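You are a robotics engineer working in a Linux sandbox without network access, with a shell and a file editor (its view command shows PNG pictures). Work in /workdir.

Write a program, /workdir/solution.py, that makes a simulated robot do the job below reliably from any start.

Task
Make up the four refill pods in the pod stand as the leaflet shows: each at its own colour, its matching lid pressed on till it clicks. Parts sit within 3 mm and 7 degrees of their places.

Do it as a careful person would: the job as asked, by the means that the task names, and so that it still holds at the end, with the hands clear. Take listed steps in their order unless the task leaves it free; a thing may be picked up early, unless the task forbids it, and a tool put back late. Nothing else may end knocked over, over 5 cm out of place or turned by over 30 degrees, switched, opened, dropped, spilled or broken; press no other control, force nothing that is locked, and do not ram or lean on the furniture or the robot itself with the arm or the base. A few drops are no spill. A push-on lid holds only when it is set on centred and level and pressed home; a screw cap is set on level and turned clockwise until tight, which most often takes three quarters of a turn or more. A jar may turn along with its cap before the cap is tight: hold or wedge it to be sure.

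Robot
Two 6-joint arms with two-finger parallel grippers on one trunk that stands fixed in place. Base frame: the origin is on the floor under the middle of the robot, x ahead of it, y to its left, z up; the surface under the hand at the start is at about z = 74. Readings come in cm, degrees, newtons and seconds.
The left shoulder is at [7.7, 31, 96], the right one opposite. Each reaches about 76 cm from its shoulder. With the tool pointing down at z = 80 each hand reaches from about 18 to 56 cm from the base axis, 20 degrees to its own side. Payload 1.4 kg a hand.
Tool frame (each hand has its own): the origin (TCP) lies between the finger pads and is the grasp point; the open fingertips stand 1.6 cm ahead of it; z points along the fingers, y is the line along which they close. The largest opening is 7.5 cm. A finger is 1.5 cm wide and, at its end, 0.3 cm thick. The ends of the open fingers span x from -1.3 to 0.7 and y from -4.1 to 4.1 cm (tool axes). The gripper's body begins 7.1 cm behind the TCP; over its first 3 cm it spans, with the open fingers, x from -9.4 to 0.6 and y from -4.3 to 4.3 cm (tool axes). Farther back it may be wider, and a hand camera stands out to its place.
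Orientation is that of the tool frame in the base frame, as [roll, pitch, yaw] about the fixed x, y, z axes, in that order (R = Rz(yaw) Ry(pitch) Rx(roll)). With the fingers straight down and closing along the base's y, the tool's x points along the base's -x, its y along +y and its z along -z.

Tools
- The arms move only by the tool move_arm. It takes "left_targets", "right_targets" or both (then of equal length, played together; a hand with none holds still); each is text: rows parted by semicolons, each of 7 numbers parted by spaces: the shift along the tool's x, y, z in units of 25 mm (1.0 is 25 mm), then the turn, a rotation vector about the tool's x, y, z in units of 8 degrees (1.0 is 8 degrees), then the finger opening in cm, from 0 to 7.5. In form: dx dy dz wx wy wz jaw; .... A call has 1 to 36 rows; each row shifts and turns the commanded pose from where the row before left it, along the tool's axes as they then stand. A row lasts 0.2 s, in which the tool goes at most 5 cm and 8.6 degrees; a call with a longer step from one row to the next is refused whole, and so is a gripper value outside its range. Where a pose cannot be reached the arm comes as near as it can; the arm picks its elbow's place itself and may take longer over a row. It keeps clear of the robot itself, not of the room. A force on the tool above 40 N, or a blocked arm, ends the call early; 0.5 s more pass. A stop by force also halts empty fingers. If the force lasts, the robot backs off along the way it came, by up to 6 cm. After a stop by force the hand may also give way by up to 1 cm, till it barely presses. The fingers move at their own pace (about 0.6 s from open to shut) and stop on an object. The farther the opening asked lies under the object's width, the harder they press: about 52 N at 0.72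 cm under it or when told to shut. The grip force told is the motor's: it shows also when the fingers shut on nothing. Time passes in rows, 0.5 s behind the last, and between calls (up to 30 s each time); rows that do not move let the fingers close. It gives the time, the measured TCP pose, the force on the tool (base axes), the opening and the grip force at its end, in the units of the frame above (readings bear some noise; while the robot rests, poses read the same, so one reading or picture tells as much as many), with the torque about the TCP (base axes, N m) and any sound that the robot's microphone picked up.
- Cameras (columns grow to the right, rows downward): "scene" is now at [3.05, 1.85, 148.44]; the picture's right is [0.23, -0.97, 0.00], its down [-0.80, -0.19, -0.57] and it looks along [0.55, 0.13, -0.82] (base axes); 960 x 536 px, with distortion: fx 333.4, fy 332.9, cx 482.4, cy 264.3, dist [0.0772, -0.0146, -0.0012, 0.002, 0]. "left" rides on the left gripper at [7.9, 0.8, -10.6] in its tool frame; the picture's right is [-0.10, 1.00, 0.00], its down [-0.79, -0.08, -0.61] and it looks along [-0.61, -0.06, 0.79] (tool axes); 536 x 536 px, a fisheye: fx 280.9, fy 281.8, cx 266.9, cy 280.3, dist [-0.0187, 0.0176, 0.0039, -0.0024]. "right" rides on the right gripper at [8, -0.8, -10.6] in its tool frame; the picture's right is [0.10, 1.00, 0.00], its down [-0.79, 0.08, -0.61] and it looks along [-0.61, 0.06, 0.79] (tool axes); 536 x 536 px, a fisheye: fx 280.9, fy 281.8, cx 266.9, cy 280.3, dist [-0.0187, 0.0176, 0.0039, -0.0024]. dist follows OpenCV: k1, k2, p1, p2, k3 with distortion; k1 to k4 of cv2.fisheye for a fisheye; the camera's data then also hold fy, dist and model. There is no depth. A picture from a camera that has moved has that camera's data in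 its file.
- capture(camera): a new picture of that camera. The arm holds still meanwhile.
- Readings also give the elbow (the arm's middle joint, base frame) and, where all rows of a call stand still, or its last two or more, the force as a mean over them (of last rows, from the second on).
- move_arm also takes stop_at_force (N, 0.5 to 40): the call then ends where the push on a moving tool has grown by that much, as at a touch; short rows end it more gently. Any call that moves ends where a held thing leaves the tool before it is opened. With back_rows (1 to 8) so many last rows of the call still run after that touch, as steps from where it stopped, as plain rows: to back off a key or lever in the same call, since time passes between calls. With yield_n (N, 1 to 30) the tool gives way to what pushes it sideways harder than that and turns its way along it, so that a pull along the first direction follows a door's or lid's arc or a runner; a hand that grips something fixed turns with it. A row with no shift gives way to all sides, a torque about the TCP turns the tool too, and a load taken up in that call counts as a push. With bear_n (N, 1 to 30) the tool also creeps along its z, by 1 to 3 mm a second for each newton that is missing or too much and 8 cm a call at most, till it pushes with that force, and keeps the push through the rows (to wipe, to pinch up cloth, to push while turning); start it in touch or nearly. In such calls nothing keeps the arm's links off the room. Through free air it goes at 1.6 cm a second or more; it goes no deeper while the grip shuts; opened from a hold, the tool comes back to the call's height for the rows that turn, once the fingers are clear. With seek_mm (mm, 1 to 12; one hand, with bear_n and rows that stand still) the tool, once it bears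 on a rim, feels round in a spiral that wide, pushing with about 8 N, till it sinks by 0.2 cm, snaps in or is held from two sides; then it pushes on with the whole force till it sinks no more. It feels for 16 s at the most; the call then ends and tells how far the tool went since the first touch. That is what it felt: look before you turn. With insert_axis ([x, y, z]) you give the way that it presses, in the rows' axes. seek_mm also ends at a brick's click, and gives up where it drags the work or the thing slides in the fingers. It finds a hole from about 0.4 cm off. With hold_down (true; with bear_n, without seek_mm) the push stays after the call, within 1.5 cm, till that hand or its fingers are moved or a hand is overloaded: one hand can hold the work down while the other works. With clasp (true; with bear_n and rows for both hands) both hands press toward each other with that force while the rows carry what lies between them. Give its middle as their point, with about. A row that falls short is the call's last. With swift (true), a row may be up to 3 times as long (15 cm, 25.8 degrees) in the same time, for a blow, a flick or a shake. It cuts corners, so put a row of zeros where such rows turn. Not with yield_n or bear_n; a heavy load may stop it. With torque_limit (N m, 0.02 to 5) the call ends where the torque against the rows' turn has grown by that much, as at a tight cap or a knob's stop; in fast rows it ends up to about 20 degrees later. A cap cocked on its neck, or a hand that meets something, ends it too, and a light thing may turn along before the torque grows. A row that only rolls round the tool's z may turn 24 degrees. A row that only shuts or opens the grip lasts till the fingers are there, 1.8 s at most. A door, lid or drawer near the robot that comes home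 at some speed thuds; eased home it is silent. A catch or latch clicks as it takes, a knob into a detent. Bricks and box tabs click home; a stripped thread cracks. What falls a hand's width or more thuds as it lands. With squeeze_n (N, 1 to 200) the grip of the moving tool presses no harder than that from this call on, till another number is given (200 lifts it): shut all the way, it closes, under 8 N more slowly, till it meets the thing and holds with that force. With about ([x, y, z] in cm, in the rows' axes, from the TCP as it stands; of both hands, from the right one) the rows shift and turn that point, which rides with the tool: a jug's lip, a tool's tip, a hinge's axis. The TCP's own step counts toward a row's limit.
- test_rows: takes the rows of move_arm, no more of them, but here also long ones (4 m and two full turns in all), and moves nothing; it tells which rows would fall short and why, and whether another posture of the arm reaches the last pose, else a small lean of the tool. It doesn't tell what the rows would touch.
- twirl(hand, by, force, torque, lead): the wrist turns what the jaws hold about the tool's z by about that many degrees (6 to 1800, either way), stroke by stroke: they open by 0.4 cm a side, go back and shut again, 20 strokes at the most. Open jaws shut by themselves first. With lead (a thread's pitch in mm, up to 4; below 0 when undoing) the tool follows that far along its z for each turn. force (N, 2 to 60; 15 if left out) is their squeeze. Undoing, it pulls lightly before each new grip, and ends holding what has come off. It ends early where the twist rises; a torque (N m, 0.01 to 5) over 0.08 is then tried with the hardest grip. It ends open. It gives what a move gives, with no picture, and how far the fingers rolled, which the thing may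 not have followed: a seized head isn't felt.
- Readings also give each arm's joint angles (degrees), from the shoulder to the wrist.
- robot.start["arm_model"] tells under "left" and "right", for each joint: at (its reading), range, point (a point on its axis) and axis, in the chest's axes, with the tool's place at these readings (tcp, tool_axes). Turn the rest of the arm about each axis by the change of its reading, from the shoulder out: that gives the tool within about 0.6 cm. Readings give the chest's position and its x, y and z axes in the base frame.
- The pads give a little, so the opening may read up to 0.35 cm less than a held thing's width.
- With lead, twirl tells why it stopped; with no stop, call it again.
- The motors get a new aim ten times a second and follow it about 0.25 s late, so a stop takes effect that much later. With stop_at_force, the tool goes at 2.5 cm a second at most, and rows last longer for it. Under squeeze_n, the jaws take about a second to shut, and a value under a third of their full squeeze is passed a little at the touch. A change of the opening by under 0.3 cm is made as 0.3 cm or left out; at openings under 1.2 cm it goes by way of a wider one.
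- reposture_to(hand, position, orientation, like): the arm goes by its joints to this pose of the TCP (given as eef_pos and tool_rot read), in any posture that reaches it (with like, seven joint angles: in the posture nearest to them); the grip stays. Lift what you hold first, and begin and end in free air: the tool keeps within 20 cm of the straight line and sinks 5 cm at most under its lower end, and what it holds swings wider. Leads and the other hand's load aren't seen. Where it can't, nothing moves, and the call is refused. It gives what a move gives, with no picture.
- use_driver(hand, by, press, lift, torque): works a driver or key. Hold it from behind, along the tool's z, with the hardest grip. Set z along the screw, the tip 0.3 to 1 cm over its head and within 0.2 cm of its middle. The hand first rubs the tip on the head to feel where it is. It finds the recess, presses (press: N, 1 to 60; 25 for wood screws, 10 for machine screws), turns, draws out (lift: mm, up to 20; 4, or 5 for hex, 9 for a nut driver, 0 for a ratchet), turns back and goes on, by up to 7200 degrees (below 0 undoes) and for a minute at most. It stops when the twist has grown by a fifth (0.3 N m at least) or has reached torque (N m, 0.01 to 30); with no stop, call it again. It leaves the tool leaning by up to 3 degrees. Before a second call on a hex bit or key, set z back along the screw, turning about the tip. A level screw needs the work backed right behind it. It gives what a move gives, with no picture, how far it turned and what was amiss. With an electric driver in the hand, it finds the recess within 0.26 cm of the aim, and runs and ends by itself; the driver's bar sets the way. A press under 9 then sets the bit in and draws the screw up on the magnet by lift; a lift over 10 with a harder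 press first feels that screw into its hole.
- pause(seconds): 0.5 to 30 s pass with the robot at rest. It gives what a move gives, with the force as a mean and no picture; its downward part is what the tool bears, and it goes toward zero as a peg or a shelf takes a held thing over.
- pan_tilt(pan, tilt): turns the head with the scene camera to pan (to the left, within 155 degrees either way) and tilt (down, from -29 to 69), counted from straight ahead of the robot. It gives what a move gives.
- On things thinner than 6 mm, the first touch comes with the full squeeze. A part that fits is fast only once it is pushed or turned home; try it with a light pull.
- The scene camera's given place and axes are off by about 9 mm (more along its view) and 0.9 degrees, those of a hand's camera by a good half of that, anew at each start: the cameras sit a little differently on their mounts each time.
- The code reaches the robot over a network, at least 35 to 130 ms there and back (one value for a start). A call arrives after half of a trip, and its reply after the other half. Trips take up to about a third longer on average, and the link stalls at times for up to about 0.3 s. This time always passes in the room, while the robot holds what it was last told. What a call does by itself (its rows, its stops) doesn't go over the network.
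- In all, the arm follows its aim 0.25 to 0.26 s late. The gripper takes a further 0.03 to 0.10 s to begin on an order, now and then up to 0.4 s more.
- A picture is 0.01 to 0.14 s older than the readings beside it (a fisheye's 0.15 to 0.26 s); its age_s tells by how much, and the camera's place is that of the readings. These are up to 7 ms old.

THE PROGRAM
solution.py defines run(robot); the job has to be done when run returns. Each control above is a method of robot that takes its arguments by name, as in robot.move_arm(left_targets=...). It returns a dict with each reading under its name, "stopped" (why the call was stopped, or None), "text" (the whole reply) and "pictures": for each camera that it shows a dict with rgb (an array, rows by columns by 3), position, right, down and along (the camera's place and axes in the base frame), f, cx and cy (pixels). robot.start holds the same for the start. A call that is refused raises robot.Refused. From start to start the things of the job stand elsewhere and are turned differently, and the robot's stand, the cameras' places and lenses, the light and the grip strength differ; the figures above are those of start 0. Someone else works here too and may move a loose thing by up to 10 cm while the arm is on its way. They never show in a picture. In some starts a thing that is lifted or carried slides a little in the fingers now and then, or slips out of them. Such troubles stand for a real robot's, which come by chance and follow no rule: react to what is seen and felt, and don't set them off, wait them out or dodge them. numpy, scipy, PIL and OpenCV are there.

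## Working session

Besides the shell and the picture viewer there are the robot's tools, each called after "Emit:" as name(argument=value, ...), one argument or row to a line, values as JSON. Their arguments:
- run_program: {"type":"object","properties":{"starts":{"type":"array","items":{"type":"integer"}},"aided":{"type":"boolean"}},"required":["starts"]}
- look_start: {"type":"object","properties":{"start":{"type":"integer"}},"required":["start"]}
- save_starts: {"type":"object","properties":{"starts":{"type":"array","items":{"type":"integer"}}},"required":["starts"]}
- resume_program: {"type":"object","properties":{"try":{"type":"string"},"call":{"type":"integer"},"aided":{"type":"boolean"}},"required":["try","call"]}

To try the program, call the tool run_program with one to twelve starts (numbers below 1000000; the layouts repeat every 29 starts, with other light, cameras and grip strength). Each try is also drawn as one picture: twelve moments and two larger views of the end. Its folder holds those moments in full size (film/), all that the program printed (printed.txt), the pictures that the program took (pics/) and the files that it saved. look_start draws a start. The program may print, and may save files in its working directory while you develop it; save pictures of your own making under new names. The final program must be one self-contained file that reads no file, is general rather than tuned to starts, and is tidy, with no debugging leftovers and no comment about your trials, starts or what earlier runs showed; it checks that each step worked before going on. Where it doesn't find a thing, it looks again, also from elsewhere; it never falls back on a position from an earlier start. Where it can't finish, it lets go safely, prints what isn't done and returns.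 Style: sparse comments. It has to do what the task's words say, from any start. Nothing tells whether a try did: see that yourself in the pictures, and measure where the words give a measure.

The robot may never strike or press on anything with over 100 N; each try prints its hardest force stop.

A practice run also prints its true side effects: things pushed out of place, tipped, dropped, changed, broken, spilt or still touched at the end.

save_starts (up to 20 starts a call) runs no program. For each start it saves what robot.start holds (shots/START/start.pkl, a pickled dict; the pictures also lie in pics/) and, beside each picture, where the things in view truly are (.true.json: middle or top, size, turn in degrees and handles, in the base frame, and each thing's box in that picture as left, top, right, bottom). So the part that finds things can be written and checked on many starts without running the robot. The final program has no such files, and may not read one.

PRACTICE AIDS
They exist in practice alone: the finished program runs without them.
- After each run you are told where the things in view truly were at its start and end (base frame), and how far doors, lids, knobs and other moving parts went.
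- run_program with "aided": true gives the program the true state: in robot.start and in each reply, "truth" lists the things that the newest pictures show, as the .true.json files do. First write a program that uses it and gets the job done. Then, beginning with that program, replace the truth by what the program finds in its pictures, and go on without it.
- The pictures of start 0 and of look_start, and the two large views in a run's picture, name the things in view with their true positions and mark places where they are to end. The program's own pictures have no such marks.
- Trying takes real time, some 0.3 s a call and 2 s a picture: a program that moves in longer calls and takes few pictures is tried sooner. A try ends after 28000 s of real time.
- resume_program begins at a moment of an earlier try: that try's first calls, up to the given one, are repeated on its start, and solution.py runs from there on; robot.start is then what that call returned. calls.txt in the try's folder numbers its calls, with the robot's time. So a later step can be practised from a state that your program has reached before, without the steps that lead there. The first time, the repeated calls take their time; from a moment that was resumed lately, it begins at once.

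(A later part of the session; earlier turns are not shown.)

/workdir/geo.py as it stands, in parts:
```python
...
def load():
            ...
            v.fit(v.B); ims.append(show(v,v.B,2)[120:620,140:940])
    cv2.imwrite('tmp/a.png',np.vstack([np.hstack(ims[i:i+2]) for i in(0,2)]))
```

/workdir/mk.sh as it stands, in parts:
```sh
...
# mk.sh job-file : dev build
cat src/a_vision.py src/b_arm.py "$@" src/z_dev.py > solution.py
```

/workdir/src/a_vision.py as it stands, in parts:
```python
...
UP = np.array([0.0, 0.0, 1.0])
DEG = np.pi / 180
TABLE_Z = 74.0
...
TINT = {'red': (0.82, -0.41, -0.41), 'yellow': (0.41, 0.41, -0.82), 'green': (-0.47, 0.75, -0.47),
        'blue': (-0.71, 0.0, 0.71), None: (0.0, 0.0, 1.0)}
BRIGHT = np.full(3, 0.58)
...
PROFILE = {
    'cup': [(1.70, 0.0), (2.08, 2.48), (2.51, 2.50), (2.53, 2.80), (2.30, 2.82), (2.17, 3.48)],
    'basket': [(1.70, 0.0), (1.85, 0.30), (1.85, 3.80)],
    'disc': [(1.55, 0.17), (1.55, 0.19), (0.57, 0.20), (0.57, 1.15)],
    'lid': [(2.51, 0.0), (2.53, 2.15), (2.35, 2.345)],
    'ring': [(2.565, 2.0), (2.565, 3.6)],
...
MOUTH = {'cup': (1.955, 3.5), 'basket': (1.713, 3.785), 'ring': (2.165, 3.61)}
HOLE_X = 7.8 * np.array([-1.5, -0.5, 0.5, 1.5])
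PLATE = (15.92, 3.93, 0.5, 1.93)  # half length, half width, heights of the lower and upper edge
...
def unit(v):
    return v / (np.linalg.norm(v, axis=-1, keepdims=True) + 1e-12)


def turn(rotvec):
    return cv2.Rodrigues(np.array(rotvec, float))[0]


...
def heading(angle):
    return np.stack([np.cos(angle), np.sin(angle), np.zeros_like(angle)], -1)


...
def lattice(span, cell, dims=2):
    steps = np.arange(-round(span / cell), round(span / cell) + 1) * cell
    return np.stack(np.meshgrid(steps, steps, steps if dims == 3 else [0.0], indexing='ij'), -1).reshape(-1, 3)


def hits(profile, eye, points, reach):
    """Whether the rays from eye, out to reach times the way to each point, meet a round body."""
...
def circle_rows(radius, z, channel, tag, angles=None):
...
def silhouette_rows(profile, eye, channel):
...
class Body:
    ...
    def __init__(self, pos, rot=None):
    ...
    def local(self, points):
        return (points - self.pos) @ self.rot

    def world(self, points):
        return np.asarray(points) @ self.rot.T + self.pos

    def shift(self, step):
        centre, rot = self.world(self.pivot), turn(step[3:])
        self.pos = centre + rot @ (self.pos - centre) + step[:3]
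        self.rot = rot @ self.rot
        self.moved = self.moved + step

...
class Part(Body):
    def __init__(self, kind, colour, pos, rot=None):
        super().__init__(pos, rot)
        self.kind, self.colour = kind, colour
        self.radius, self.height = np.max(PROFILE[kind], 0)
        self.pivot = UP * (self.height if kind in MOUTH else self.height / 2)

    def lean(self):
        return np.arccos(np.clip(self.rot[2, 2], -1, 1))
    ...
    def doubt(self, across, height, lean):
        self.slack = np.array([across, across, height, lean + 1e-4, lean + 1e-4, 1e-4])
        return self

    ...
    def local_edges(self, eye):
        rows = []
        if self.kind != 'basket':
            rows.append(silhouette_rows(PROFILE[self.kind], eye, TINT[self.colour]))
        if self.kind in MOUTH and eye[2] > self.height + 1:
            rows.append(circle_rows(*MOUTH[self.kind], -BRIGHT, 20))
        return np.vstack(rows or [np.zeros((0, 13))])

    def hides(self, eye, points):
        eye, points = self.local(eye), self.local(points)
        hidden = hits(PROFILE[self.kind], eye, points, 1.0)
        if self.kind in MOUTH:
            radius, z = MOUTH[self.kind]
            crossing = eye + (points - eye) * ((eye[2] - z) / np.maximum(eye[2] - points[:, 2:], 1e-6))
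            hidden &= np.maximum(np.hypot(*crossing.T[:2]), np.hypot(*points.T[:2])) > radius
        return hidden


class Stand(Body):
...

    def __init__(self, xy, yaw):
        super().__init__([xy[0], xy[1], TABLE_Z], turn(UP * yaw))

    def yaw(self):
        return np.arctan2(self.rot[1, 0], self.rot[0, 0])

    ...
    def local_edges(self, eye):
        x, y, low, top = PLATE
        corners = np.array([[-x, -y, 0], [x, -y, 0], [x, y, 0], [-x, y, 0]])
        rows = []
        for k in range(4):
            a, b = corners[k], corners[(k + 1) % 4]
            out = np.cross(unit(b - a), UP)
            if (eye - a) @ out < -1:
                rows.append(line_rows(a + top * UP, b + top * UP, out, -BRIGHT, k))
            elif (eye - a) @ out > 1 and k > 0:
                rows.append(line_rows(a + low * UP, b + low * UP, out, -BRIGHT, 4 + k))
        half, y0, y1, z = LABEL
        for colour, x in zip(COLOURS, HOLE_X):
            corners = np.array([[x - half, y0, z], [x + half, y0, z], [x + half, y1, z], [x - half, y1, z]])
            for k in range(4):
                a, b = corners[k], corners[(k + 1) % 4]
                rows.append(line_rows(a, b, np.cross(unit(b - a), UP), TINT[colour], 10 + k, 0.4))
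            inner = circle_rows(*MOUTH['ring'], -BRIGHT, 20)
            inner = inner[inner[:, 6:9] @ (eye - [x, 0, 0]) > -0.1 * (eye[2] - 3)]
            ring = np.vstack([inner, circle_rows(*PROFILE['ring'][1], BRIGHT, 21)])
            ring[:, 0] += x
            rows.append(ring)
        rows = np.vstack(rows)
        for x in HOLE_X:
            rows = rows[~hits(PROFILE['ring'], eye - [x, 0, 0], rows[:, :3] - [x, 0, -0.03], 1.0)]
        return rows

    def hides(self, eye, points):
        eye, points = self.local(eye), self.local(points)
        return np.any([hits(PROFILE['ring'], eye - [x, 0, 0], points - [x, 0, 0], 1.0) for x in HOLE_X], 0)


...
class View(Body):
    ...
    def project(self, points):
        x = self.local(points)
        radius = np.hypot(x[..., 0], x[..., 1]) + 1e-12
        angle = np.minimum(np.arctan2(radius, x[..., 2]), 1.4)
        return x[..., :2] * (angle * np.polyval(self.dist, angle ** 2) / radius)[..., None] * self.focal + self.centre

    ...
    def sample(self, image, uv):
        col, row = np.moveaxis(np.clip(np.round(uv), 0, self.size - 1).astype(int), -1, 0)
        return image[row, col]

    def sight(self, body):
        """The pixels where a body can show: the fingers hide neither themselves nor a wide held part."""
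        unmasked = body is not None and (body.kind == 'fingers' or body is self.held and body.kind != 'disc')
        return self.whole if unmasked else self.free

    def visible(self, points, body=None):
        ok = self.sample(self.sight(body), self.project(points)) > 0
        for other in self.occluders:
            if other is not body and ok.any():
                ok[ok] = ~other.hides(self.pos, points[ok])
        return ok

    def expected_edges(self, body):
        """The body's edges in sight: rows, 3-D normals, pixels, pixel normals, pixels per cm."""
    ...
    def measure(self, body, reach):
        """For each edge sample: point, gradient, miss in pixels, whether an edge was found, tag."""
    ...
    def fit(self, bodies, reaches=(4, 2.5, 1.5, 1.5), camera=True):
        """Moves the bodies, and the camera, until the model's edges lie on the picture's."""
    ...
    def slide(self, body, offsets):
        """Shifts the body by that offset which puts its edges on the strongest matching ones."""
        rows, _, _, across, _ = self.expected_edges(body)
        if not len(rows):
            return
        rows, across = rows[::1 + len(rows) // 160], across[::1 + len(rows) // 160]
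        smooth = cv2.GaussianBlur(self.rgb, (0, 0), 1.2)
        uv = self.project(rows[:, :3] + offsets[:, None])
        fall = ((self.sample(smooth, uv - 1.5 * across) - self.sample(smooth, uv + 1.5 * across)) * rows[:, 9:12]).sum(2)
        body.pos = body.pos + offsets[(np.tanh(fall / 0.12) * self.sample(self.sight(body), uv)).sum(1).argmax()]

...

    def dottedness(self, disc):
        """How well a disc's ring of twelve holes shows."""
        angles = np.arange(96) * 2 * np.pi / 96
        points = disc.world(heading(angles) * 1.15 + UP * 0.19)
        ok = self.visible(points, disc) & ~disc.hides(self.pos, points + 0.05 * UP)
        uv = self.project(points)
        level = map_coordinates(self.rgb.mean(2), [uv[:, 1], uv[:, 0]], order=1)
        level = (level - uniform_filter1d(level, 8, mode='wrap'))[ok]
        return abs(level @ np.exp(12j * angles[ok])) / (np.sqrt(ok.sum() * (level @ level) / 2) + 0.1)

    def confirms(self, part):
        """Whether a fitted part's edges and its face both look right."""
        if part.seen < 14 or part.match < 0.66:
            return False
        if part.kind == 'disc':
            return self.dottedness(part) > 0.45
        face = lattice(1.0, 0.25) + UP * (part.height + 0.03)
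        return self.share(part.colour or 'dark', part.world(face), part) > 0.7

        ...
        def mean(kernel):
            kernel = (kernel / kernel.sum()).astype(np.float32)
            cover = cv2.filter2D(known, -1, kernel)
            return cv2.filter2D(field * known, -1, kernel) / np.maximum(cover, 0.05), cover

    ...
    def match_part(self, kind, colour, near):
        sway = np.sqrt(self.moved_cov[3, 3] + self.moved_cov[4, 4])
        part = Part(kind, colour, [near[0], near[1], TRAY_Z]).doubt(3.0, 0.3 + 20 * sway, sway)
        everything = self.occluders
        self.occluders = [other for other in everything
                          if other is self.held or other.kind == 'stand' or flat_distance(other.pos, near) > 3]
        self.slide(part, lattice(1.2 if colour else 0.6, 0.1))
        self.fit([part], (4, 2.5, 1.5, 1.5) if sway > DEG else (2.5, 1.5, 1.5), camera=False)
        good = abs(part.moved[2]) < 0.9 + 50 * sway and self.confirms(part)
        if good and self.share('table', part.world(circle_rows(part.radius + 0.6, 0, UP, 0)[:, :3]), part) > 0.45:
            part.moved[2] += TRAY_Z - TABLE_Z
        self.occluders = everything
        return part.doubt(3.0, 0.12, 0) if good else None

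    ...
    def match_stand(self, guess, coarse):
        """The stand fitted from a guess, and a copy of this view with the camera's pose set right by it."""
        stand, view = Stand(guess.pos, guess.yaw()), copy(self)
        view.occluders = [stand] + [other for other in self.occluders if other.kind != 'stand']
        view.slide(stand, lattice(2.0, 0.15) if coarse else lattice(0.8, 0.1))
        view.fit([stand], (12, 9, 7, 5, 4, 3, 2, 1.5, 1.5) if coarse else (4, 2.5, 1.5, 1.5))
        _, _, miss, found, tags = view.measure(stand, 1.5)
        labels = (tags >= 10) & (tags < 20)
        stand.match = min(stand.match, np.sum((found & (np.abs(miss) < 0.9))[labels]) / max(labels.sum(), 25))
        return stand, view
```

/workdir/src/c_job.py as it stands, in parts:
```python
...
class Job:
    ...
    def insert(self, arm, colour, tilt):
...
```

Emit:
run_program(
  starts=[3],
  aided=true,
)

```text
start 3: the program ran to its end; ended at 226 s after 131 calls; force stops 0; side effects: none; picture: runs/008_start3/film.png
truly, at the start (base frame, cm): pod stand middle [47.6, 14.9, 75.8], turned -99.0 degrees; pod cup middle [59.8, 41.3, 76.1], turned 12.0 degrees; coffee basket middle [49.2, 54.6, 76.3], turned 12.0 degrees; spreader disc middle [48.5, -7.1, 75.0], turned 0.0 degrees; pod cup middle [47.6, 62.0, 76.1], turned 12.0 degrees; coffee basket middle [52.4, 39.7, 76.3], turned 12.0 degrees; spreader disc middle [48.5, -22.3, 75.0], turned 0.0 degrees; pod cup middle [50.8, 47.2, 76.1], turned 12.0 degrees; coffee basket middle [55.1, 63.6, 76.3], turned 12.0 degrees; spreader disc middle [57.3, -14.9, 75.0], turned -132.0 degrees; pod cup middle [56.6, 56.2, 76.1], turned 12.0 degrees; coffee basket middle [58.2, 48.8, 76.3], turned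 12.0 degrees; spreader disc middle [56.1, -29.9, 75.0], turned 0.0 degrees; pod lid middle [48.5, -29.9, 75.6], turned 0.0 degrees; pod lid middle [56.1, -7.1, 75.6], turned 0.0 degrees; pod lid middle [48.5, -14.7, 75.6], turned 0.0 degrees
truly, at the end (base frame, cm): pod stand middle [47.6, 14.9, 75.8], turned -99.0 degrees; pod cup middle [59.8, 41.3, 76.1], turned 12.0 degrees; coffee basket middle [49.2, 54.6, 76.3], turned 12.0 degrees; pod cup middle [47.6, 62.0, 76.1], turned 12.0 degrees; coffee basket middle [52.4, 39.7, 76.3], turned 12.0 degrees; spreader disc middle [48.5, -22.3, 75.0], turned 0.0 degrees; pod cup middle [47.1, 11.0, 77.7], turned -32.0 degrees; pod cup middle [45.7, 3.4, 77.7], turned -50.0 degrees; spreader disc middle [56.1, -29.9, 75.0], turned 0.0 degrees; pod lid middle [48.5, -29.9, 75.6], turned 0.0 degrees; pod lid middle [56.1, -7.1, 75.6], turned 0.0 degrees; pod lid middle [46.6, 11.2, 80.3], turned 23.0 degrees; pod lid middle [45.7, 3.4, 80.1], turned 31.0 degrees; pod lid tray middle [52.3, -18.5, 74.6], turned -90.0 degrees; pod tray middle [53.7, 51.7, 74.6], turned -78.0 degrees
```

```bash
cd /workdir; cut -c1-230 runs/008_start3/debug.txt | head -120
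```

```text
#2 stand [47.75 14.44 74.  ] -100.64 m 0.97 516 moved [-0.18 -0.03 -0.03] [-0.73  1.02  0.33]
#4 parts left moved [-0.22 -0.11  0.15] [-0.49 -0.12  0.68] | red cup 59.7 41.0 74.35 m1.00; basket 52.1 39.5 74.32 m1.00; basket 49.1 54.5 74.49 m1.00; basket 58.2 48.5 74.34 m1.00; blue cup 56.8 56.0 74.38 m0.99; green cup 50.7 

#4 PLAN left blue cup [56.78 55.99 74.38] -> blue tilt 24.0 swing 0.0 t None
#6 parts left moved [ 0.06 -0.07 -0.33] [-0.46  0.2   0.99] | green cup 50.6 47.4 74.42 m0.99; basket 58.0 49.0 74.40 m1.00; basket 54.8 63.9 74.43 m1.00; basket 49.0 54.8 74.54 m0.80; blue cup 56.4 56.4 74.44 m0.74
#8 settle [0.03 0.06 0.05] F [ 0.9 -0.5  1.1] w 6.51
#9 grip 4.78 11.9
#11 stand [47.71 14.62 74.01] -99.8 m 0.97 297 moved [ 0.07  0.04 -0.11] [ 0.36 -0.08 -0.8 ]
#11 held blue cup [45.7   3.05 78.68] lean [-0.16 -0.7 ] m 0.63 128 moved [-0.23  0.13  0.18] TRUE [45.7, 3.3] [78.6, 82.2] tilt 1
#12 settle [-0.04  0.07  0.02] F [-0.1 -0.3  0. ] w 4.78
#13 settle [ 0.08 -0.1  -0.01] F [-0.2  0.   1.2] w 4.78
#14 settle [0.04 0.03 0.07] F [-1.1 -0.2  5. ] w 4.78
#17 stand [47.81 14.61 74.01] -99.99 m 0.77 323 moved [ 0.03  0.03 -0.15] [ 0.21  0.07 -0.23]
#17 pod blue cup [45.67  3.19 76.11] lean [0.15 0.09] m 0.91 95 moved [-0.    0.01  0.01] TRUE [45.7, 3.4] [76.0, 79.5] tilt 0

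#17 PLAN left green cup [50.61 47.44 74.42] -> green tilt 8.0 swing 0.0 t None
#19 parts left moved [-0.    0.03 -0.02] [-0.14 -0.03 -0.25] | basket 49.2 54.5 74.57 m1.00; basket 52.1 39.7 74.38 m1.00; basket 58.3 48.6 74.29 m1.00; green cup 50.7 47.2 74.40 m0.85; red cup 59.6 41.1 74.39 m0.79
#21 settle [ 0.01  0.04 -0.09] F [0.3 0.8 0.9] w 6.29
#22 grip 4.83 10.3
#24 stand [47.64 14.7  74.  ] -99.71 m 0.91 424 moved [ 0.02 -0.06 -0.04] [ 0.4 -0.2  0.6]
#24 held green cup [47.66 10.58 78.52] lean [-1.24  0.04] m 0.62 118 moved [-0.13  0.07  0.15] TRUE [47.4, 10.9] [78.7, 82.3] tilt 1
#25 settle [ 0.06 -0.04 -0.08] F [-1.5  1.1  0.2] w 4.83
#26 settle [ 0.14 -0.07 -0.  ] F [-0.6 -0.1  0.8] w 4.83
#27 settle [ 0.16 -0.08 -0.03] F [ 1.2 -0.3 -0.2] w 4.83
#30 stand [47.65 14.65 74.01] -99.34 m 0.78 430 moved [ 0.03 -0.05 -0.08] [ 0.3  -0.08  0.33]
#30 pod green cup [46.89 10.9  76.13] lean [ 0.23 -0.46] m 0.89 97 moved [-0.01 -0.02  0.03] TRUE [47.0, 11.1] [76.0, 79.5] tilt 0

#30 PLAN left basket [54.85 63.9  74.43] -> blue tilt 28.0 swing 0.0 t None
#32 parts left moved [ 0.01 -0.03 -0.1 ] [-0.2  -0.11  0.26] | basket 49.2 54.7 74.45 m1.00; basket 55.0 63.6 74.44 m1.00; yellow cup 47.6 62.1 74.45 m0.98
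#34 settle [ 0.07  0.04 -0.02] F [-3.5 -2.3  0.6] w 5.13
#35 grip 3.67 14.7
#37 stand [47.69 14.57 74.  ] -99.11 m 0.8 200 moved [-0.01  0.02 -0.03] [ 0.12 -0.09 -0.16]
#37 held basket [45.69  3.1  80.53] lean [-0.55  0.13] m 0.9 41 moved [-0.06  0.01  0.05] TRUE [45.6, 3.4] [80.5, 84.3] tilt 1
#37 pod blue cup [45.69  3.12 76.11] lean [0.5 0.1] m 0.98 58 moved [-0.01  0.01  0.01] TRUE [45.7, 3.4] [76.0, 79.5] tilt 0
#38 settle [-0.01  0.03  0.02] F [-2.   1.6 -0.1] w 3.67
#39 settle [-0.11 -0.07  0.06] F [ 0.2 -0.2  0.6] w 3.67
#40 settle [ 0.03 -0.02 -0.04] F [-0.1 -0.3  0.2] w 3.67
#43 stand [47.73 14.58 74.01] -99.24 m 0.83 207 moved [-0.01  0.03 -0.08] [ 0.16 -0.06 -0.13]
#43 pod blue cup [45.76  3.07 76.08] lean [-1.77  1.66] m 0.8 55 moved [-0.09  0.02 -0.03] TRUE [45.7, 3.4] [76.0, 79.5] tilt 0
#43 pod basket [45.75  3.08 76.31] lean [ 0.43 -0.05] m 1.0 41 moved [-0.25  0.24  0.31] TRUE [45.7, 3.4] [76.3, 80.1] tilt 0

#43 PLAN left basket [58.29 48.63 74.29] -> green tilt 20.0 swing 0.0 t None
#45 parts left moved [-0.    0.01 -0.02] [-0.23 -0.04  0.04] | basket 52.3 39.8 74.40 m1.00; basket 58.2 48.7 74.38 m1.00; basket 49.2 54.5 74.52 m1.00; red cup 59.7 41.3 74.35 m0.98
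#47 settle [0.06 0.   0.17] F [ 0.2 -0.6  1.1] w 5.18
#48 grip 3.65 14.4
#50 stand [47.66 14.67 74.  ] -99.32 m 0.88 393 moved [ 0.   -0.    0.04] [ 0.04 -0.05 -0.  ]
#50 held basket [47.06 10.82 80.55] lean [ 0.29 -0.58] m 0.95 41 moved [-0.26  0.1   0.17] TRUE [47.1, 11.0] [80.5, 84.4] tilt 0
#50 pod green cup [46.9  10.86 76.09] lean [0.32 0.36] m 0.76 58 moved [ 0.   -0.01 -0.03] TRUE [47.0, 11.1] [76.0, 79.5] tilt 0
#52 settle [ 0.03 -0.02 -0.1 ] F [-1.1  0.2 -1.1] w 3.65
#53 settle [ 0.01 -0.03  0.23] F [0.2 0.4 0.3] w 3.65
#54 settle [ 0.05 -0.05  0.02] F [-0.5  0.5  1.4] w 3.65
#57 stand [47.7  14.68 74.  ] -99.33 m 0.91 370 moved [ 0.   -0.   -0.04] [ 0.14 -0.01 -0.03]
#57 pod green cup [46.97 10.88 76.05] lean [-1.22  1.24] m 0.74 53 moved [-0.07  0.06 -0.05] TRUE [47.0, 11.1] [76.0, 79.5] tilt 0
#57 pod basket [46.97 10.93 76.31] lean [ 0.22 -0.32] m 1.0 41 moved [-0.18  0.11  0.21] TRUE [46.9, 11.1] [76.3, 80.1] tilt 0
#60 parts right moved [-0.26 -0.1   0.43] [ 0.93  1.11 -0.46] | yellow lid 55.6 -6.8 74.39 m0.92; blue lid 56.1 -22.1 74.33 m0.93; red lid 48.7 -30.0 74.32 m0.91; green lid 48.2 -14.7 74.46 m0.89; disc 48.5 -22.3 74.46 m0.84; disc

#60 PLAN left disc [48.   -7.03 74.43] -> blue tilt 20.0 swing 0.0 t None
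#63 parts left moved [ 0.01 -0.02 -0.06] [0.1  0.12 0.02] | green lid 48.3 -15.1 74.44 m1.00; disc 48.4 -7.5 74.47 m0.98; disc 57.3 -15.4 74.41 m0.98; yellow lid 55.9 -7.5 74.44 m0.69
#65 settle [-0.05  0.02 -0.03] F [-2.1  1.5  0.6] w 2.54
#66 grip 1.05 24.1
#68 stand [47.58 14.47 74.  ] -99.56 m 0.78 232 moved [-0.   -0.   -0.02] [ 0.12 -0.02 -0.02]
#68 held disc [45.49  3.5  81.09] lean [-0.95  0.22] m 0.82 45 moved [ 0.06 -0.06  0.05] TRUE [45.8, 3.8] [80.8, 82.1] tilt 1
#68 pod blue cup [45.6   2.97 76.07] lean [-2.42  1.96] m 0.75 56 moved [ 0.02  0.01 -0.  ] TRUE [45.7, 3.4] [76.0, 79.5] tilt 0
#68 pod basket [45.51  2.99 76.31] lean [0.59 0.28] m 1.0 24 moved [-0.02  0.02  0.01] TRUE [45.7, 3.4] [76.3, 80.1] tilt 0
#74 settle [-0.08  0.03 -0.04] F [ 0.4 -1.2 -0.2] w 1.05
#75 settle [ 0.05 -0.02  0.2 ] F [-1.7  0.8  0.6] w 1.05
#78 stand [47.67 14.49 74.01] -99.49 m 0.82 216 moved [-0.    0.01 -0.09] [ 0.12 -0.15 -0.01]
#78 pod blue cup [45.74  2.95 76.11] lean [-3.31  2.13] m 0.83 53 moved [-0.02 -0.02  0.03] TRUE [45.7, 3.4] [76.0, 79.5] tilt 0
#78 pod basket [45.62  3.02 76.34] lean [0.48 0.19] m 0.88 41 moved [-0.    0.    0.02] TRUE [45.7, 3.4] [76.3, 80.1] tilt 0
#78 pod disc [45.73  2.94 79.41] lean [-0.04 -0.26] m 1.0 14 moved [-0.13  0.11  0.11] TRUE [45.6, 3.4] [79.5, 80.7] tilt 0

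#78 PLAN right disc [ 57.28 -15.44  74.41] -> green tilt 24.0 swing 0.0 t None
#81 parts right moved [ 0.16  0.18 -0.32] [ 0.52 -0.38 -1.41] | disc 48.6 -22.1 74.47 m1.00; blue lid 56.2 -22.1 74.39 m0.97; yellow lid 56.1 -6.9 74.43 m0.96; disc 57.4 -14.7 74.36 m0.93
#83 settle [ 0.04 -0.01  0.07] F [-0.5  0.   0.9] w 2.51
#84 grip 1.08 24.3
#86 stand [47.71 15.19 74.01] -97.57 m 0.94 301 moved [ 0.12 -0.01 -0.33] [-0.67 -0.42  1.44]
#86 held disc [46.82 10.61 80.93] lean [-1.81  0.54] m 0.72 43 moved [ 0.01 -0.    0.12] TRUE [46.7, 10.5] [80.8, 82.1] tilt 1
#86 pod green cup [47.17 11.22 76.05] lean [-2.38  0.92] m 0.59 54 moved [ 0.   -0.18 -0.01] TRUE [47.0, 11.1] [76.0, 79.5] tilt 0
#86 pod basket [47.08 11.44 76.32] lean [ 0.35 -0.21] m 1.0 20 moved [-0.    0.03  0.  ] TRUE [46.9, 11.1] [76.3, 80.1] tilt 0
#88 stand [47.6  14.99 74.  ] -97.28 m 0.92 350 moved [0.01 0.   0.01] [-0.25 -0.35  0.38]
#88 held disc [46.93 11.   81.5 ] lean [-0.37 -2.2 ] m 0.66 44 moved [ 0.19  0.19 -0.11] TRUE [47.2, 11.3] [81.1, 82.4] tilt 1
#88 pod green cup [47.06 10.96 76.04] lean [-2.55  1.64] m 0.66 53 moved [-0.02 -0.01  0.  ] TRUE [47.0, 11.1] [76.0, 79.5] tilt 0
#88 pod basket [47.01 11.2  76.32] lean [-0.26 -0.2 ] m 1.0 27 moved [-0.02 -0.04  0.01] TRUE [46.9, 11.1] [76.3, 80.1] tilt 0
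   #89 ["right hand out of reach, approached as far as the arm can: row 1 (row 1: the arm can't take that pose from this posture; short by 0.6 cm and 1.0 degrees)"]
#94 settle [0.08 0.05 0.03] F [2.2 1.6 5.3] w 1.08
#95 settle [0.13 0.13 0.49] F [1.1 0.9 9.5] w 1.08
#98 stand [47.47 15.24 74.  ] -96.85 m 0.89 331 moved [ 0.01 -0.   -0.02] [-0.2  -0.15  0.16]
#98 pod green cup [47.07 11.2  76.08] lean [-2.95  1.72] m 0.58 50 moved [0.08 0.   0.04] TRUE [47.1, 11.1] [76.0, 79.5] tilt 0
#98 pod basket [47.07 11.39 76.35] lean [0.23 0.18] m 0.92 26 moved [ 0.19 -0.03  0.03] TRUE [47.1, 11.1] [76.3, 80.1] tilt 0
#98 pod disc [46.72 11.74 79.92] lean [ 4.15 -0.5 ] m 0.32 56 moved [-0.03 -0.2   0.22] TRUE [47.1, 11.1] [79.5, 80.7] tilt 0

#98 PLAN right blue lid [ 56.2  -22.05  74.39] -> blue tilt 12.0 swing 0.0 t None
#100 parts right moved [-0.06 -0.01  0.11] [0.17 0.02 0.44] | disc 48.5 -22.7 74.42 m1.00; red lid 48.9 -30.2 74.35 m0.95; blue lid 56.1 -22.3 74.31 m0.89; disc 56.5 -29.9 74.33 m0.90; green lid 48.1 -15.2 74.36 m0.74
#102 settle [-0.01  0.    0.02] F [-2.  -0.2  0. ] w 6.45
#103 grip 4.89 9.2
#105 stand [47.38 15.19 74.  ] -97.01 m 0.82 256 moved [-0.05  0.    0.02] [-0.5   0.16 -0.6 ]
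#105 held blue lid [45.93  3.98 81.91] lean [-0.93 -1.96] m 0.79 77 moved [-0.1  -0.13  0.17] TRUE [56.1, -7.1] [74.4, 76.7] tilt 0
#105 pod blue cup [45.95  3.36 76.12] lean [-2.54  1.94] m 0.81 42 moved [ 0.04 -0.23  0.03] TRUE [45.7, 3.4] [76.0, 79.5] tilt 0
#105 pod basket [45.73  3.51 76.3 ] lean [0.25 0.03] m 0.56 16 moved [-0.11 -0.14 -0.02] TRUE [45.7, 3.4] [76.3, 80.1] tilt 0
#105 pod disc [45.98  3.62 79.4 ] lean [ 0.05 -0.28] m 1.0 6 moved [0.04 0.06 0.01] TRUE [45.6, 3.4] [79.5, 80.7] tilt 0
#108 settle [ 0.04 -0.02 -0.07] F [1.  0.9 0. ] w 5.05
#109 settle [-0.16 -0.1  -0.05] F [1.6 2.6 0.7] w 5.05
#110 settle [ 0.03 -0.    0.25] F [-2.2  0.   0.4] w 5.05
#113 stand [47.22 15.14 74.  ] -97.19 m 0.82 235 moved [-0.03  0.    0.05] [-0.28 -0.03 -0.35]
#113 pod blue cup [45.75  3.3  76.12] lean [-2.53  1.95] m 0.0 0 moved [0. 0. 0.] TRUE [45.7, 3.4] [76.0, 79.5] tilt 0
#113 pod basket [45.54  3.46 76.3 ] lean [0.25 0.03] m 0.0 0 moved [0. 0. 0.] TRUE [45.7, 3.4] [76.3, 80.1] tilt 0
#113 pod disc [45.79  3.57 79.4 ] lean [ 0.06 -0.27] m 0.0 0 moved [0. 0. 0.] TRUE [45.6, 3.4] [79.5, 80.7] tilt 0
#113 pod blue lid [45.47  3.28 79.36] lean [-1.8  -0.54] m 0.79 72 moved [-0.06 -0.05  0.06] TRUE [56.1, -7.1] [74.4, 76.7] tilt 0

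#113 PLAN left green lid [ 48.13 -15.16  74.36] -> green tilt 36.0 swing 0.0 t None
#116 parts left moved [ 0.03  0.01 -0.07] [0.1  0.1  0.04] | green lid 48.3 -15.1 74.46 m0.99; disc 48.4 -22.9 74.41 m0.91; yellow lid 55.9 -7.6 74.45 m0.88
#118 settle [ 0.03 -0.03  0.1 ] F [0.6 0.6 0.6] w 6.45
#119 grip 4.94 9.0
#121 stand [47.66 14.51 74.  ] -99.49 m 0.9 341 moved [-0.   -0.    0.08] [ 0.02 -0.03 -0.  ]
#121 held green lid [47.1  10.98 82.27] lean [-1.57  0.7 ] m 0.52 77 moved [ 0.23 -0.11 -0.06] TRUE [46.8, 11.5] [82.4, 84.8] tilt 0
#121 pod green cup [47.17 10.63 76.04] lean [-3.11  1.76] m 0.7 54 moved [ 0.09  0.14 -0.03] TRUE [47.1, 11.1] [76.0, 79.5] tilt 0
#121 pod basket [47.06 10.74 76.33] lean [ 0.46 -0.08] m 0.87 23 moved [-0.    0.04 -0.01] TRUE [47.1, 11.1] [76.3, 80.1] tilt 0
#121 pod disc [46.76 11.05 79.93] lean [ 4.9  -1.26] m 0.29 41 moved [ 0.02 -0.    0.02] TRUE [47.1, 11.1] [79.5, 80.7] tilt 0
#125 settle [0.02 0.   0.01] F [ 0.4  0.  -1. ] w 5.08
#126 settle [0.03 0.07 0.21] F [-0.5 -0.8  0.4] w 5.08
```

```bash
cd /workdir; cat > tmp/vs.py <<'E'
import sys,cv2,numpy as np,glob
# vs.py dir cols half scale n n n ... : crops round the fingertips
d=sys.argv[1]; d=d if '/' in d else glob.glob('runs/'+d+'*')[0]; cols,h,sc=int(sys.argv[2]),int(sys.argv[3]),float(sys.argv[4]); ims=[]
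for n in sys.argv[5:]:
    im=cv2.imread(f'{d}/v{int(n):03d}.jpg'); im=cv2.copyMakeBorder(im,400,400,400,400,0)[400+450-h:400+450+h,400+534-h:400+534+h]
    im=cv2.resize(im,None,fx=sc,fy=sc,interpolation=cv2.INTER_CUBIC if sc>1 else cv2.INTER_AREA); cv2.putText(im,n,(5,20),0,.7,(0,0,255),2); ims.append(im)
while len(ims)%cols: ims.append(ims[0]*0)
cv2.imwrite('tmp/a.png',np.vstack([np.hstack(ims[i:i+cols]) for i in range(0,len(ims),cols)]))
E
python3 tmp/vs.py 008 4 170 1.3 11 17 37 43 68 78 88 98 105 113 121 129; tail -8 runs/008_start3/debug.txt | cut -c1-200
```

```text
#126 settle [0.03 0.07 0.21] F [-0.5 -0.8  0.4] w 5.08
#127 settle [ 0.03 -0.07  0.04] F [-0.1  1.   1.2] w 5.08
#130 stand [47.71 14.54 74.  ] -99.41 m 0.88 384 moved [-0.    0.   -0.03] [0.   0.05 0.01]
#130 pod green cup [47.22 10.67 76.05] lean [-3.11  1.76] m 0.0 0 moved [0. 0. 0.] TRUE [47.1, 11.0] [76.0, 79.5] tilt 0
#130 pod basket [47.11 10.77 76.34] lean [ 0.46 -0.08] m 0.0 0 moved [0. 0. 0.] TRUE [47.1, 11.1] [76.3, 80.1] tilt 0
#130 pod disc [46.8  11.08 79.92] lean [ 4.12 -0.67] m 0.0 0 moved [0. 0. 0.] TRUE [47.1, 11.0] [79.5, 80.7] tilt 0
#130 pod green lid [46.87 10.84 79.19] lean [-9.84  3.78] m 0.67 78 moved [ 0.13 -0.06 -0.13] TRUE [46.6, 11.2] [78.6, 82.1] tilt 10
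calls 131 wall 379.85 cpu 38.74[ WARN:0@0.137] global loadsave.cpp:275 findDecoder imread_('runs/008_start3/v129.jpg'): can't open/read file: check file path/integrity
Traceback (most recent call last):
  File "/workdir/tmp/vs.py", line 8, in <module>
    cv2.imwrite('tmp/a.png',np.vstack([np.hstack(ims[i:i+cols]) for i in range(0,len(ims),cols)]))
                                       ~~~~~~~~~^^^^^^^^^^^^^^^
ValueError: all the input arrays must have same number of dimensions, but the array at index 0 has 3 dimension(s) and the array at index 3 has 2 dimension(s)
```

View /workdir/tmp/a.png

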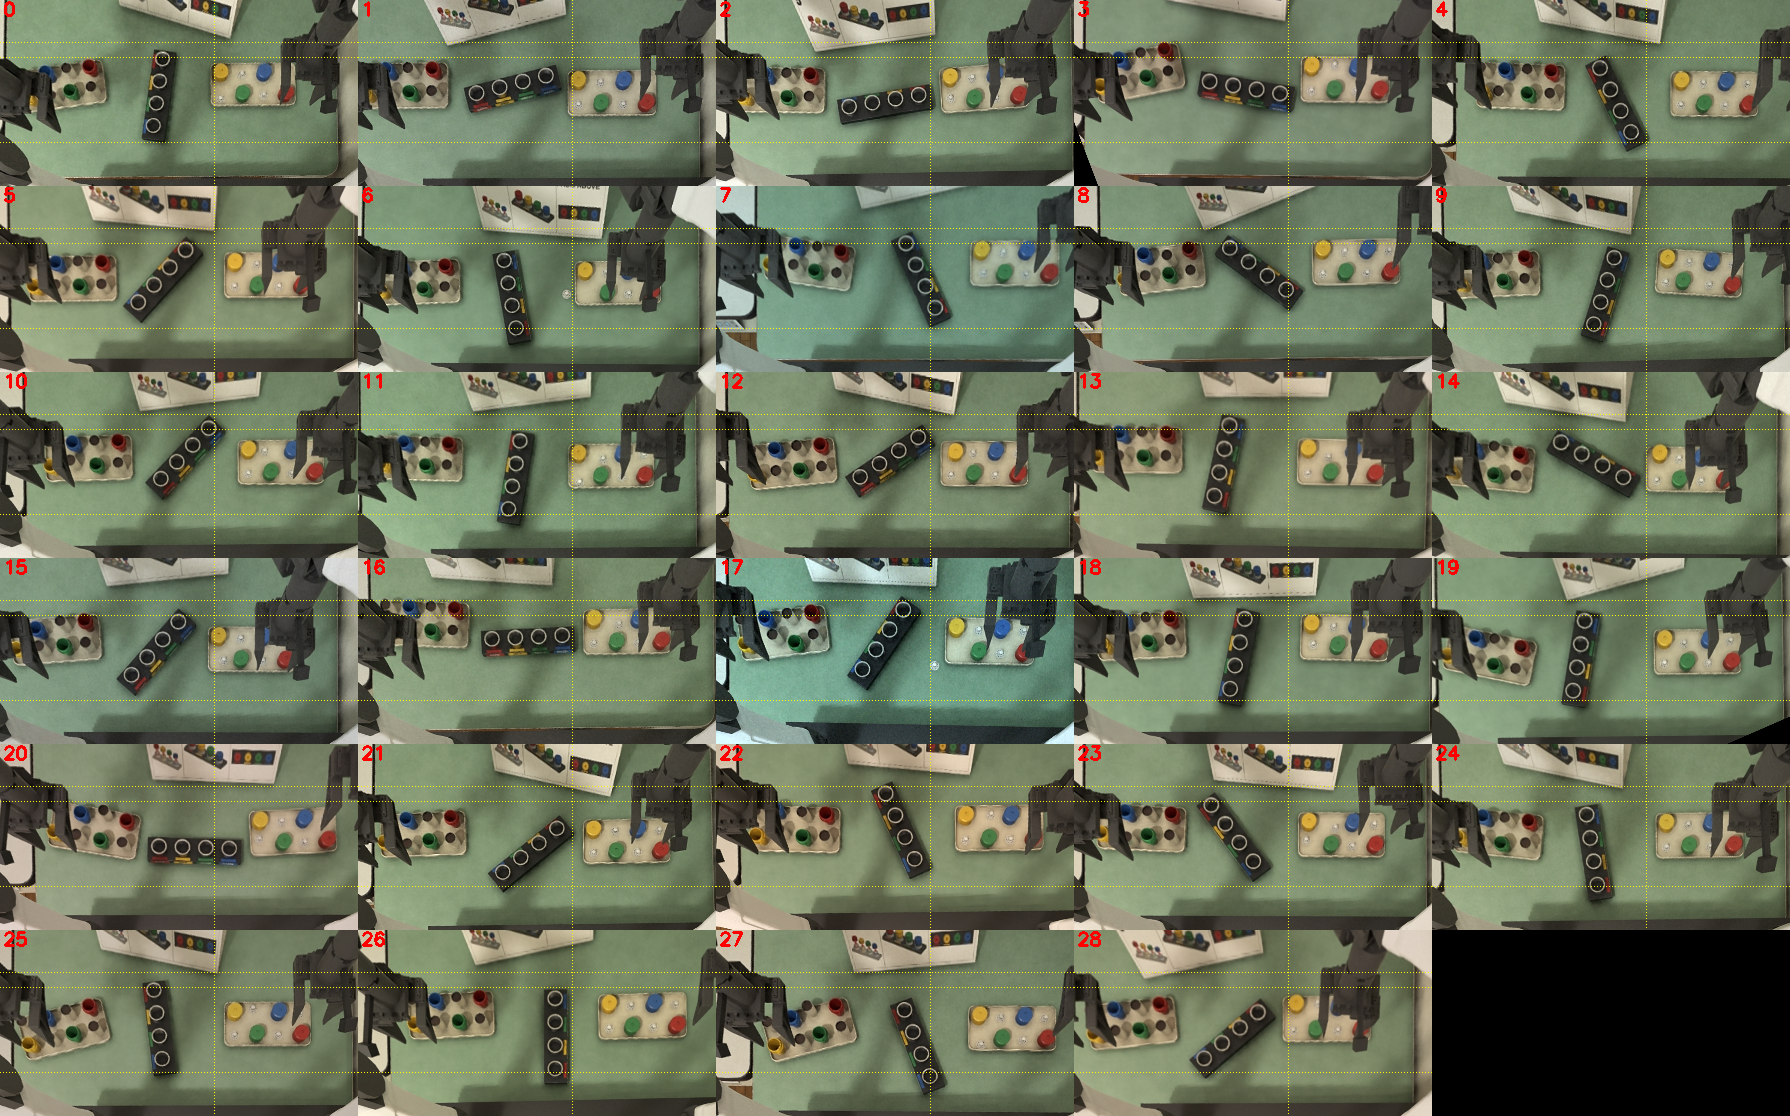

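```bash
cd /workdir; rm tmp/a.png; python3 tmp/vs.py 008 4 170 1.3 11 17 37 43 68 78 88 98 105 113 121 130
```

```text
(no output)
```

View /workdir/tmp/a.png

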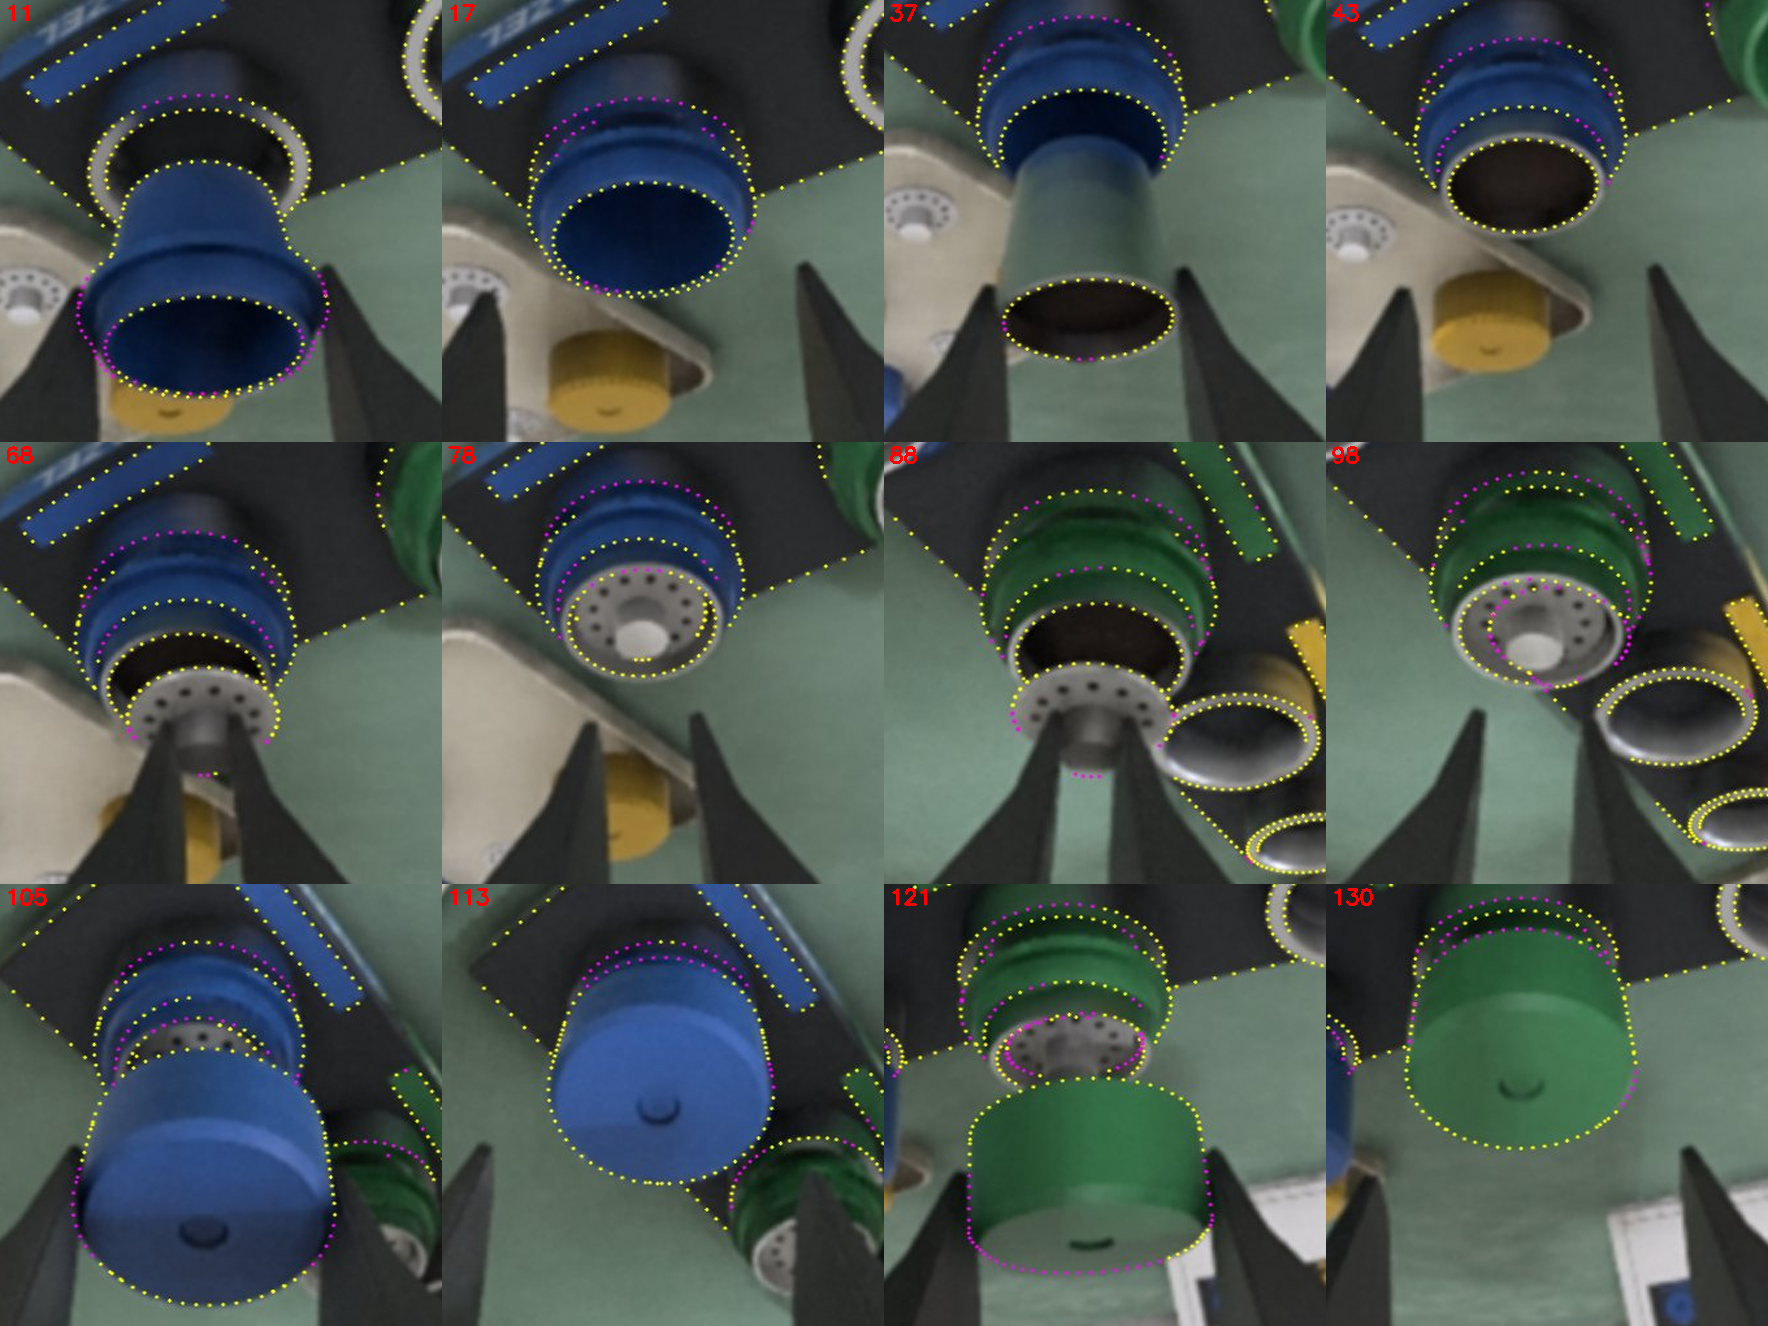

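```bash
cd /workdir; python3 - <<'E'
s=open('src/a_vision.py').read()
s=s.replace("HOLE_X =","DOTS = (1.15, 0.11, 0.19)  # a disc's twelve holes: radius of their ring, their own, height\nHOLE_X =")
s=s.replace('''        self.pivot = UP * (self.height if kind in MOUTH else self.height / 2)
''','''        self.pivot = UP * (self.height if kind in MOUTH else self.height / 2)
        self.seated = self.filled = False
''')
a=s.index("        rows = []\n        if self.kind != 'basket':"); b=s.index('    def hides(self, eye, points):\n        eye, points = self.local(eye), self.local(points)\n        hidden')
s=s[:a]+'''        rows = [np.zeros((0, 13))]
        if self.kind in ('cup', 'lid') or self.kind == 'disc' and not self.seated:
            outline = silhouette_rows(PROFILE[self.kind], eye, TINT[self.colour])
            # On the near side a seated part meets its own colour, or its mirror image in the ring.
            rows.append(outline[(outline[:, 6:9] @ unit(eye * [1, 1, 0]) < 0.45) | (not self.seated)])
        if self.kind in MOUTH and eye[2] > self.height + 1 and not (self.filled and self.kind == 'cup'):
            rows.append(circle_rows(*MOUTH[self.kind], -BRIGHT, 20))
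        if self.kind == 'basket' and self.seated:
            rows.append(circle_rows(*PROFILE['basket'][-1], BRIGHT, 21))
        if self.kind == 'disc':
            ring, radius, z = DOTS
            dot = circle_rows(radius, z, -BRIGHT, 22, np.arange(4) * np.pi / 2 + np.arctan2(eye[1], eye[0]))
            dots = np.vstack([dot + np.r_[ring * heading(k * np.pi / 6), np.zeros(10)] for k in range(12)])
            rows.append(dots[~hits(PROFILE['disc'], eye, dots[:, :3] + 0.05 * UP, 1.0)])
            if self.seated:
                rows.append(circle_rows(*PROFILE['disc'][-1], BRIGHT, 23))
        return np.vstack(rows)

'''+s[b:]
s=s.replace('''        super().__init__([xy[0], xy[1], TABLE_Z], turn(UP * yaw))
''','''        super().__init__([xy[0], xy[1], TABLE_Z], turn(UP * yaw))
        self.taken = taken
''').replace("def __init__(self, xy, yaw):","def __init__(self, xy, yaw, taken=()):")
s=s.replace("            rows.append(ring)\n","            if colour not in self.taken:\n                rows.append(ring)\n")
s=s.replace("Stand(guess.pos, guess.yaw()), copy(self)","Stand(guess.pos, guess.yaw(), guess.taken), copy(self)")
s=s.replace("        body.pos = body.pos + offsets[(np.tanh(fall / 0.12) * self.sample(self.sight(body), uv)).sum(1).argmax()]",
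"        body.shift(np.r_[offsets[(np.tanh(fall / 0.12) * self.sample(self.sight(body), uv)).sum(1).argmax()], 0, 0, 0])")
a=s.index('    def dottedness'); b=s.index('    def confirms')
s=s[:a]+'''    def spin_disc(self, disc, offsets=np.zeros((1, 3))):
        """Shifts and turns a disc onto its ring of holes, and tells how well that ring shows."""
        angles = np.arange(96) * 2 * np.pi / 96
        points = disc.world(heading(angles) * DOTS[0] + UP * DOTS[2])
        ok = self.visible(points, disc) & ~disc.hides(self.pos, points + 0.05 * UP)
        uv = self.project(points + offsets[:, None])
        level = map_coordinates(self.rgb.mean(2), [uv[..., 1], uv[..., 0]], order=1)
        dark = (uniform_filter1d(level, 8, mode='wrap') - level)[:, ok]
        wave = dark @ np.exp(12j * angles[ok]) / (np.sqrt(ok.sum() * (dark ** 2).sum(1) / 2) + 0.1)
        best = (np.abs(wave) * np.abs(dark @ np.exp(12j * angles[ok]))).argmax()
        disc.shift(np.r_[offsets[best], 0, 0, 0])
        disc.rot = disc.rot @ turn(UP * np.angle(wave[best]) / 12)
        return abs(wave[best])

'''+s[b:]
s=s.replace("return self.dottedness(part) > 0.45","return self.spin_disc(part) > 0.45")
s=s.replace('''        self.slide(part, lattice(1.2 if colour else 0.6, 0.1))
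''','''        self.slide(part, lattice(1.2 if colour else 0.6, 0.1))
        if kind == 'disc':
            self.spin_disc(part, lattice(0.3, 0.06))
''')
s=s.replace('''        rows, _, _, across, _ = self.expected_edges(body)
        if not len(rows):
            return
''','''        rows, _, _, across, _ = self.expected_edges(body)
        rows, across = rows[rows[:, 12] != 22], across[rows[:, 12] != 22]
        if not len(rows):
            return
''')
s=s.replace("self.slack = np.array([across, across, height, lean + 1e-4, lean + 1e-4, 1e-4])","self.slack = np.array([across, across, height, lean + 1e-4, lean + 1e-4, 3 * DEG * (self.kind == 'disc') + 1e-4])")
open('src/a_vision.py','w').write(s)
E
cat > tmp/dots.py <<'E'
import sys; sys.path.insert(0,'.')
from geo import *
R=[]
for v in load():
    D=[b for b in v.B if b.kind=='disc' and np.linalg.norm(b.pos-v.pos)<21]
    if not D: continue
    v.fit([b for b in v.B if b.kind!='disc'])
    for b in D:
        b.doubt(.3,.002,0); w=v.spin_disc(b,lattice(.3,.06)); v.fit([b],(2,1.5,1.5),camera=False)
        P,g,m,f,t=v.measure(b,1.5); k=f&(t==22)
        if k.sum()<16: continue
        L=b.local(P[k]); rad=unit(L*[1,1,0])@b.rot.T; ang=np.round(np.arctan2(L[:,1],L[:,0])/(np.pi/6))*np.pi/6; own=unit((L-V.DOTS[0]*heading(ang))*[1,1,0])@b.rot.T
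        A=np.c_[(g[k]*rad).sum(1),(g[k]*own).sum(1),g[k][:,:2]]; x=np.linalg.lstsq(A,m[k],rcond=None)[0]
        o=f&(t<2); R.append([w,b.match,*x,np.median(m[o]),(m[k]-A@x).std()])
print(len(R),np.mean(R,0),np.std(R,0))
E
python3 tmp/dots.py
```

```text
20 [ 0.917  0.963 -0.024 -0.004  0.013  0.001  0.088  0.231] [0.019 0.027 0.003 0.006 0.006 0.008 0.123 0.043]
```

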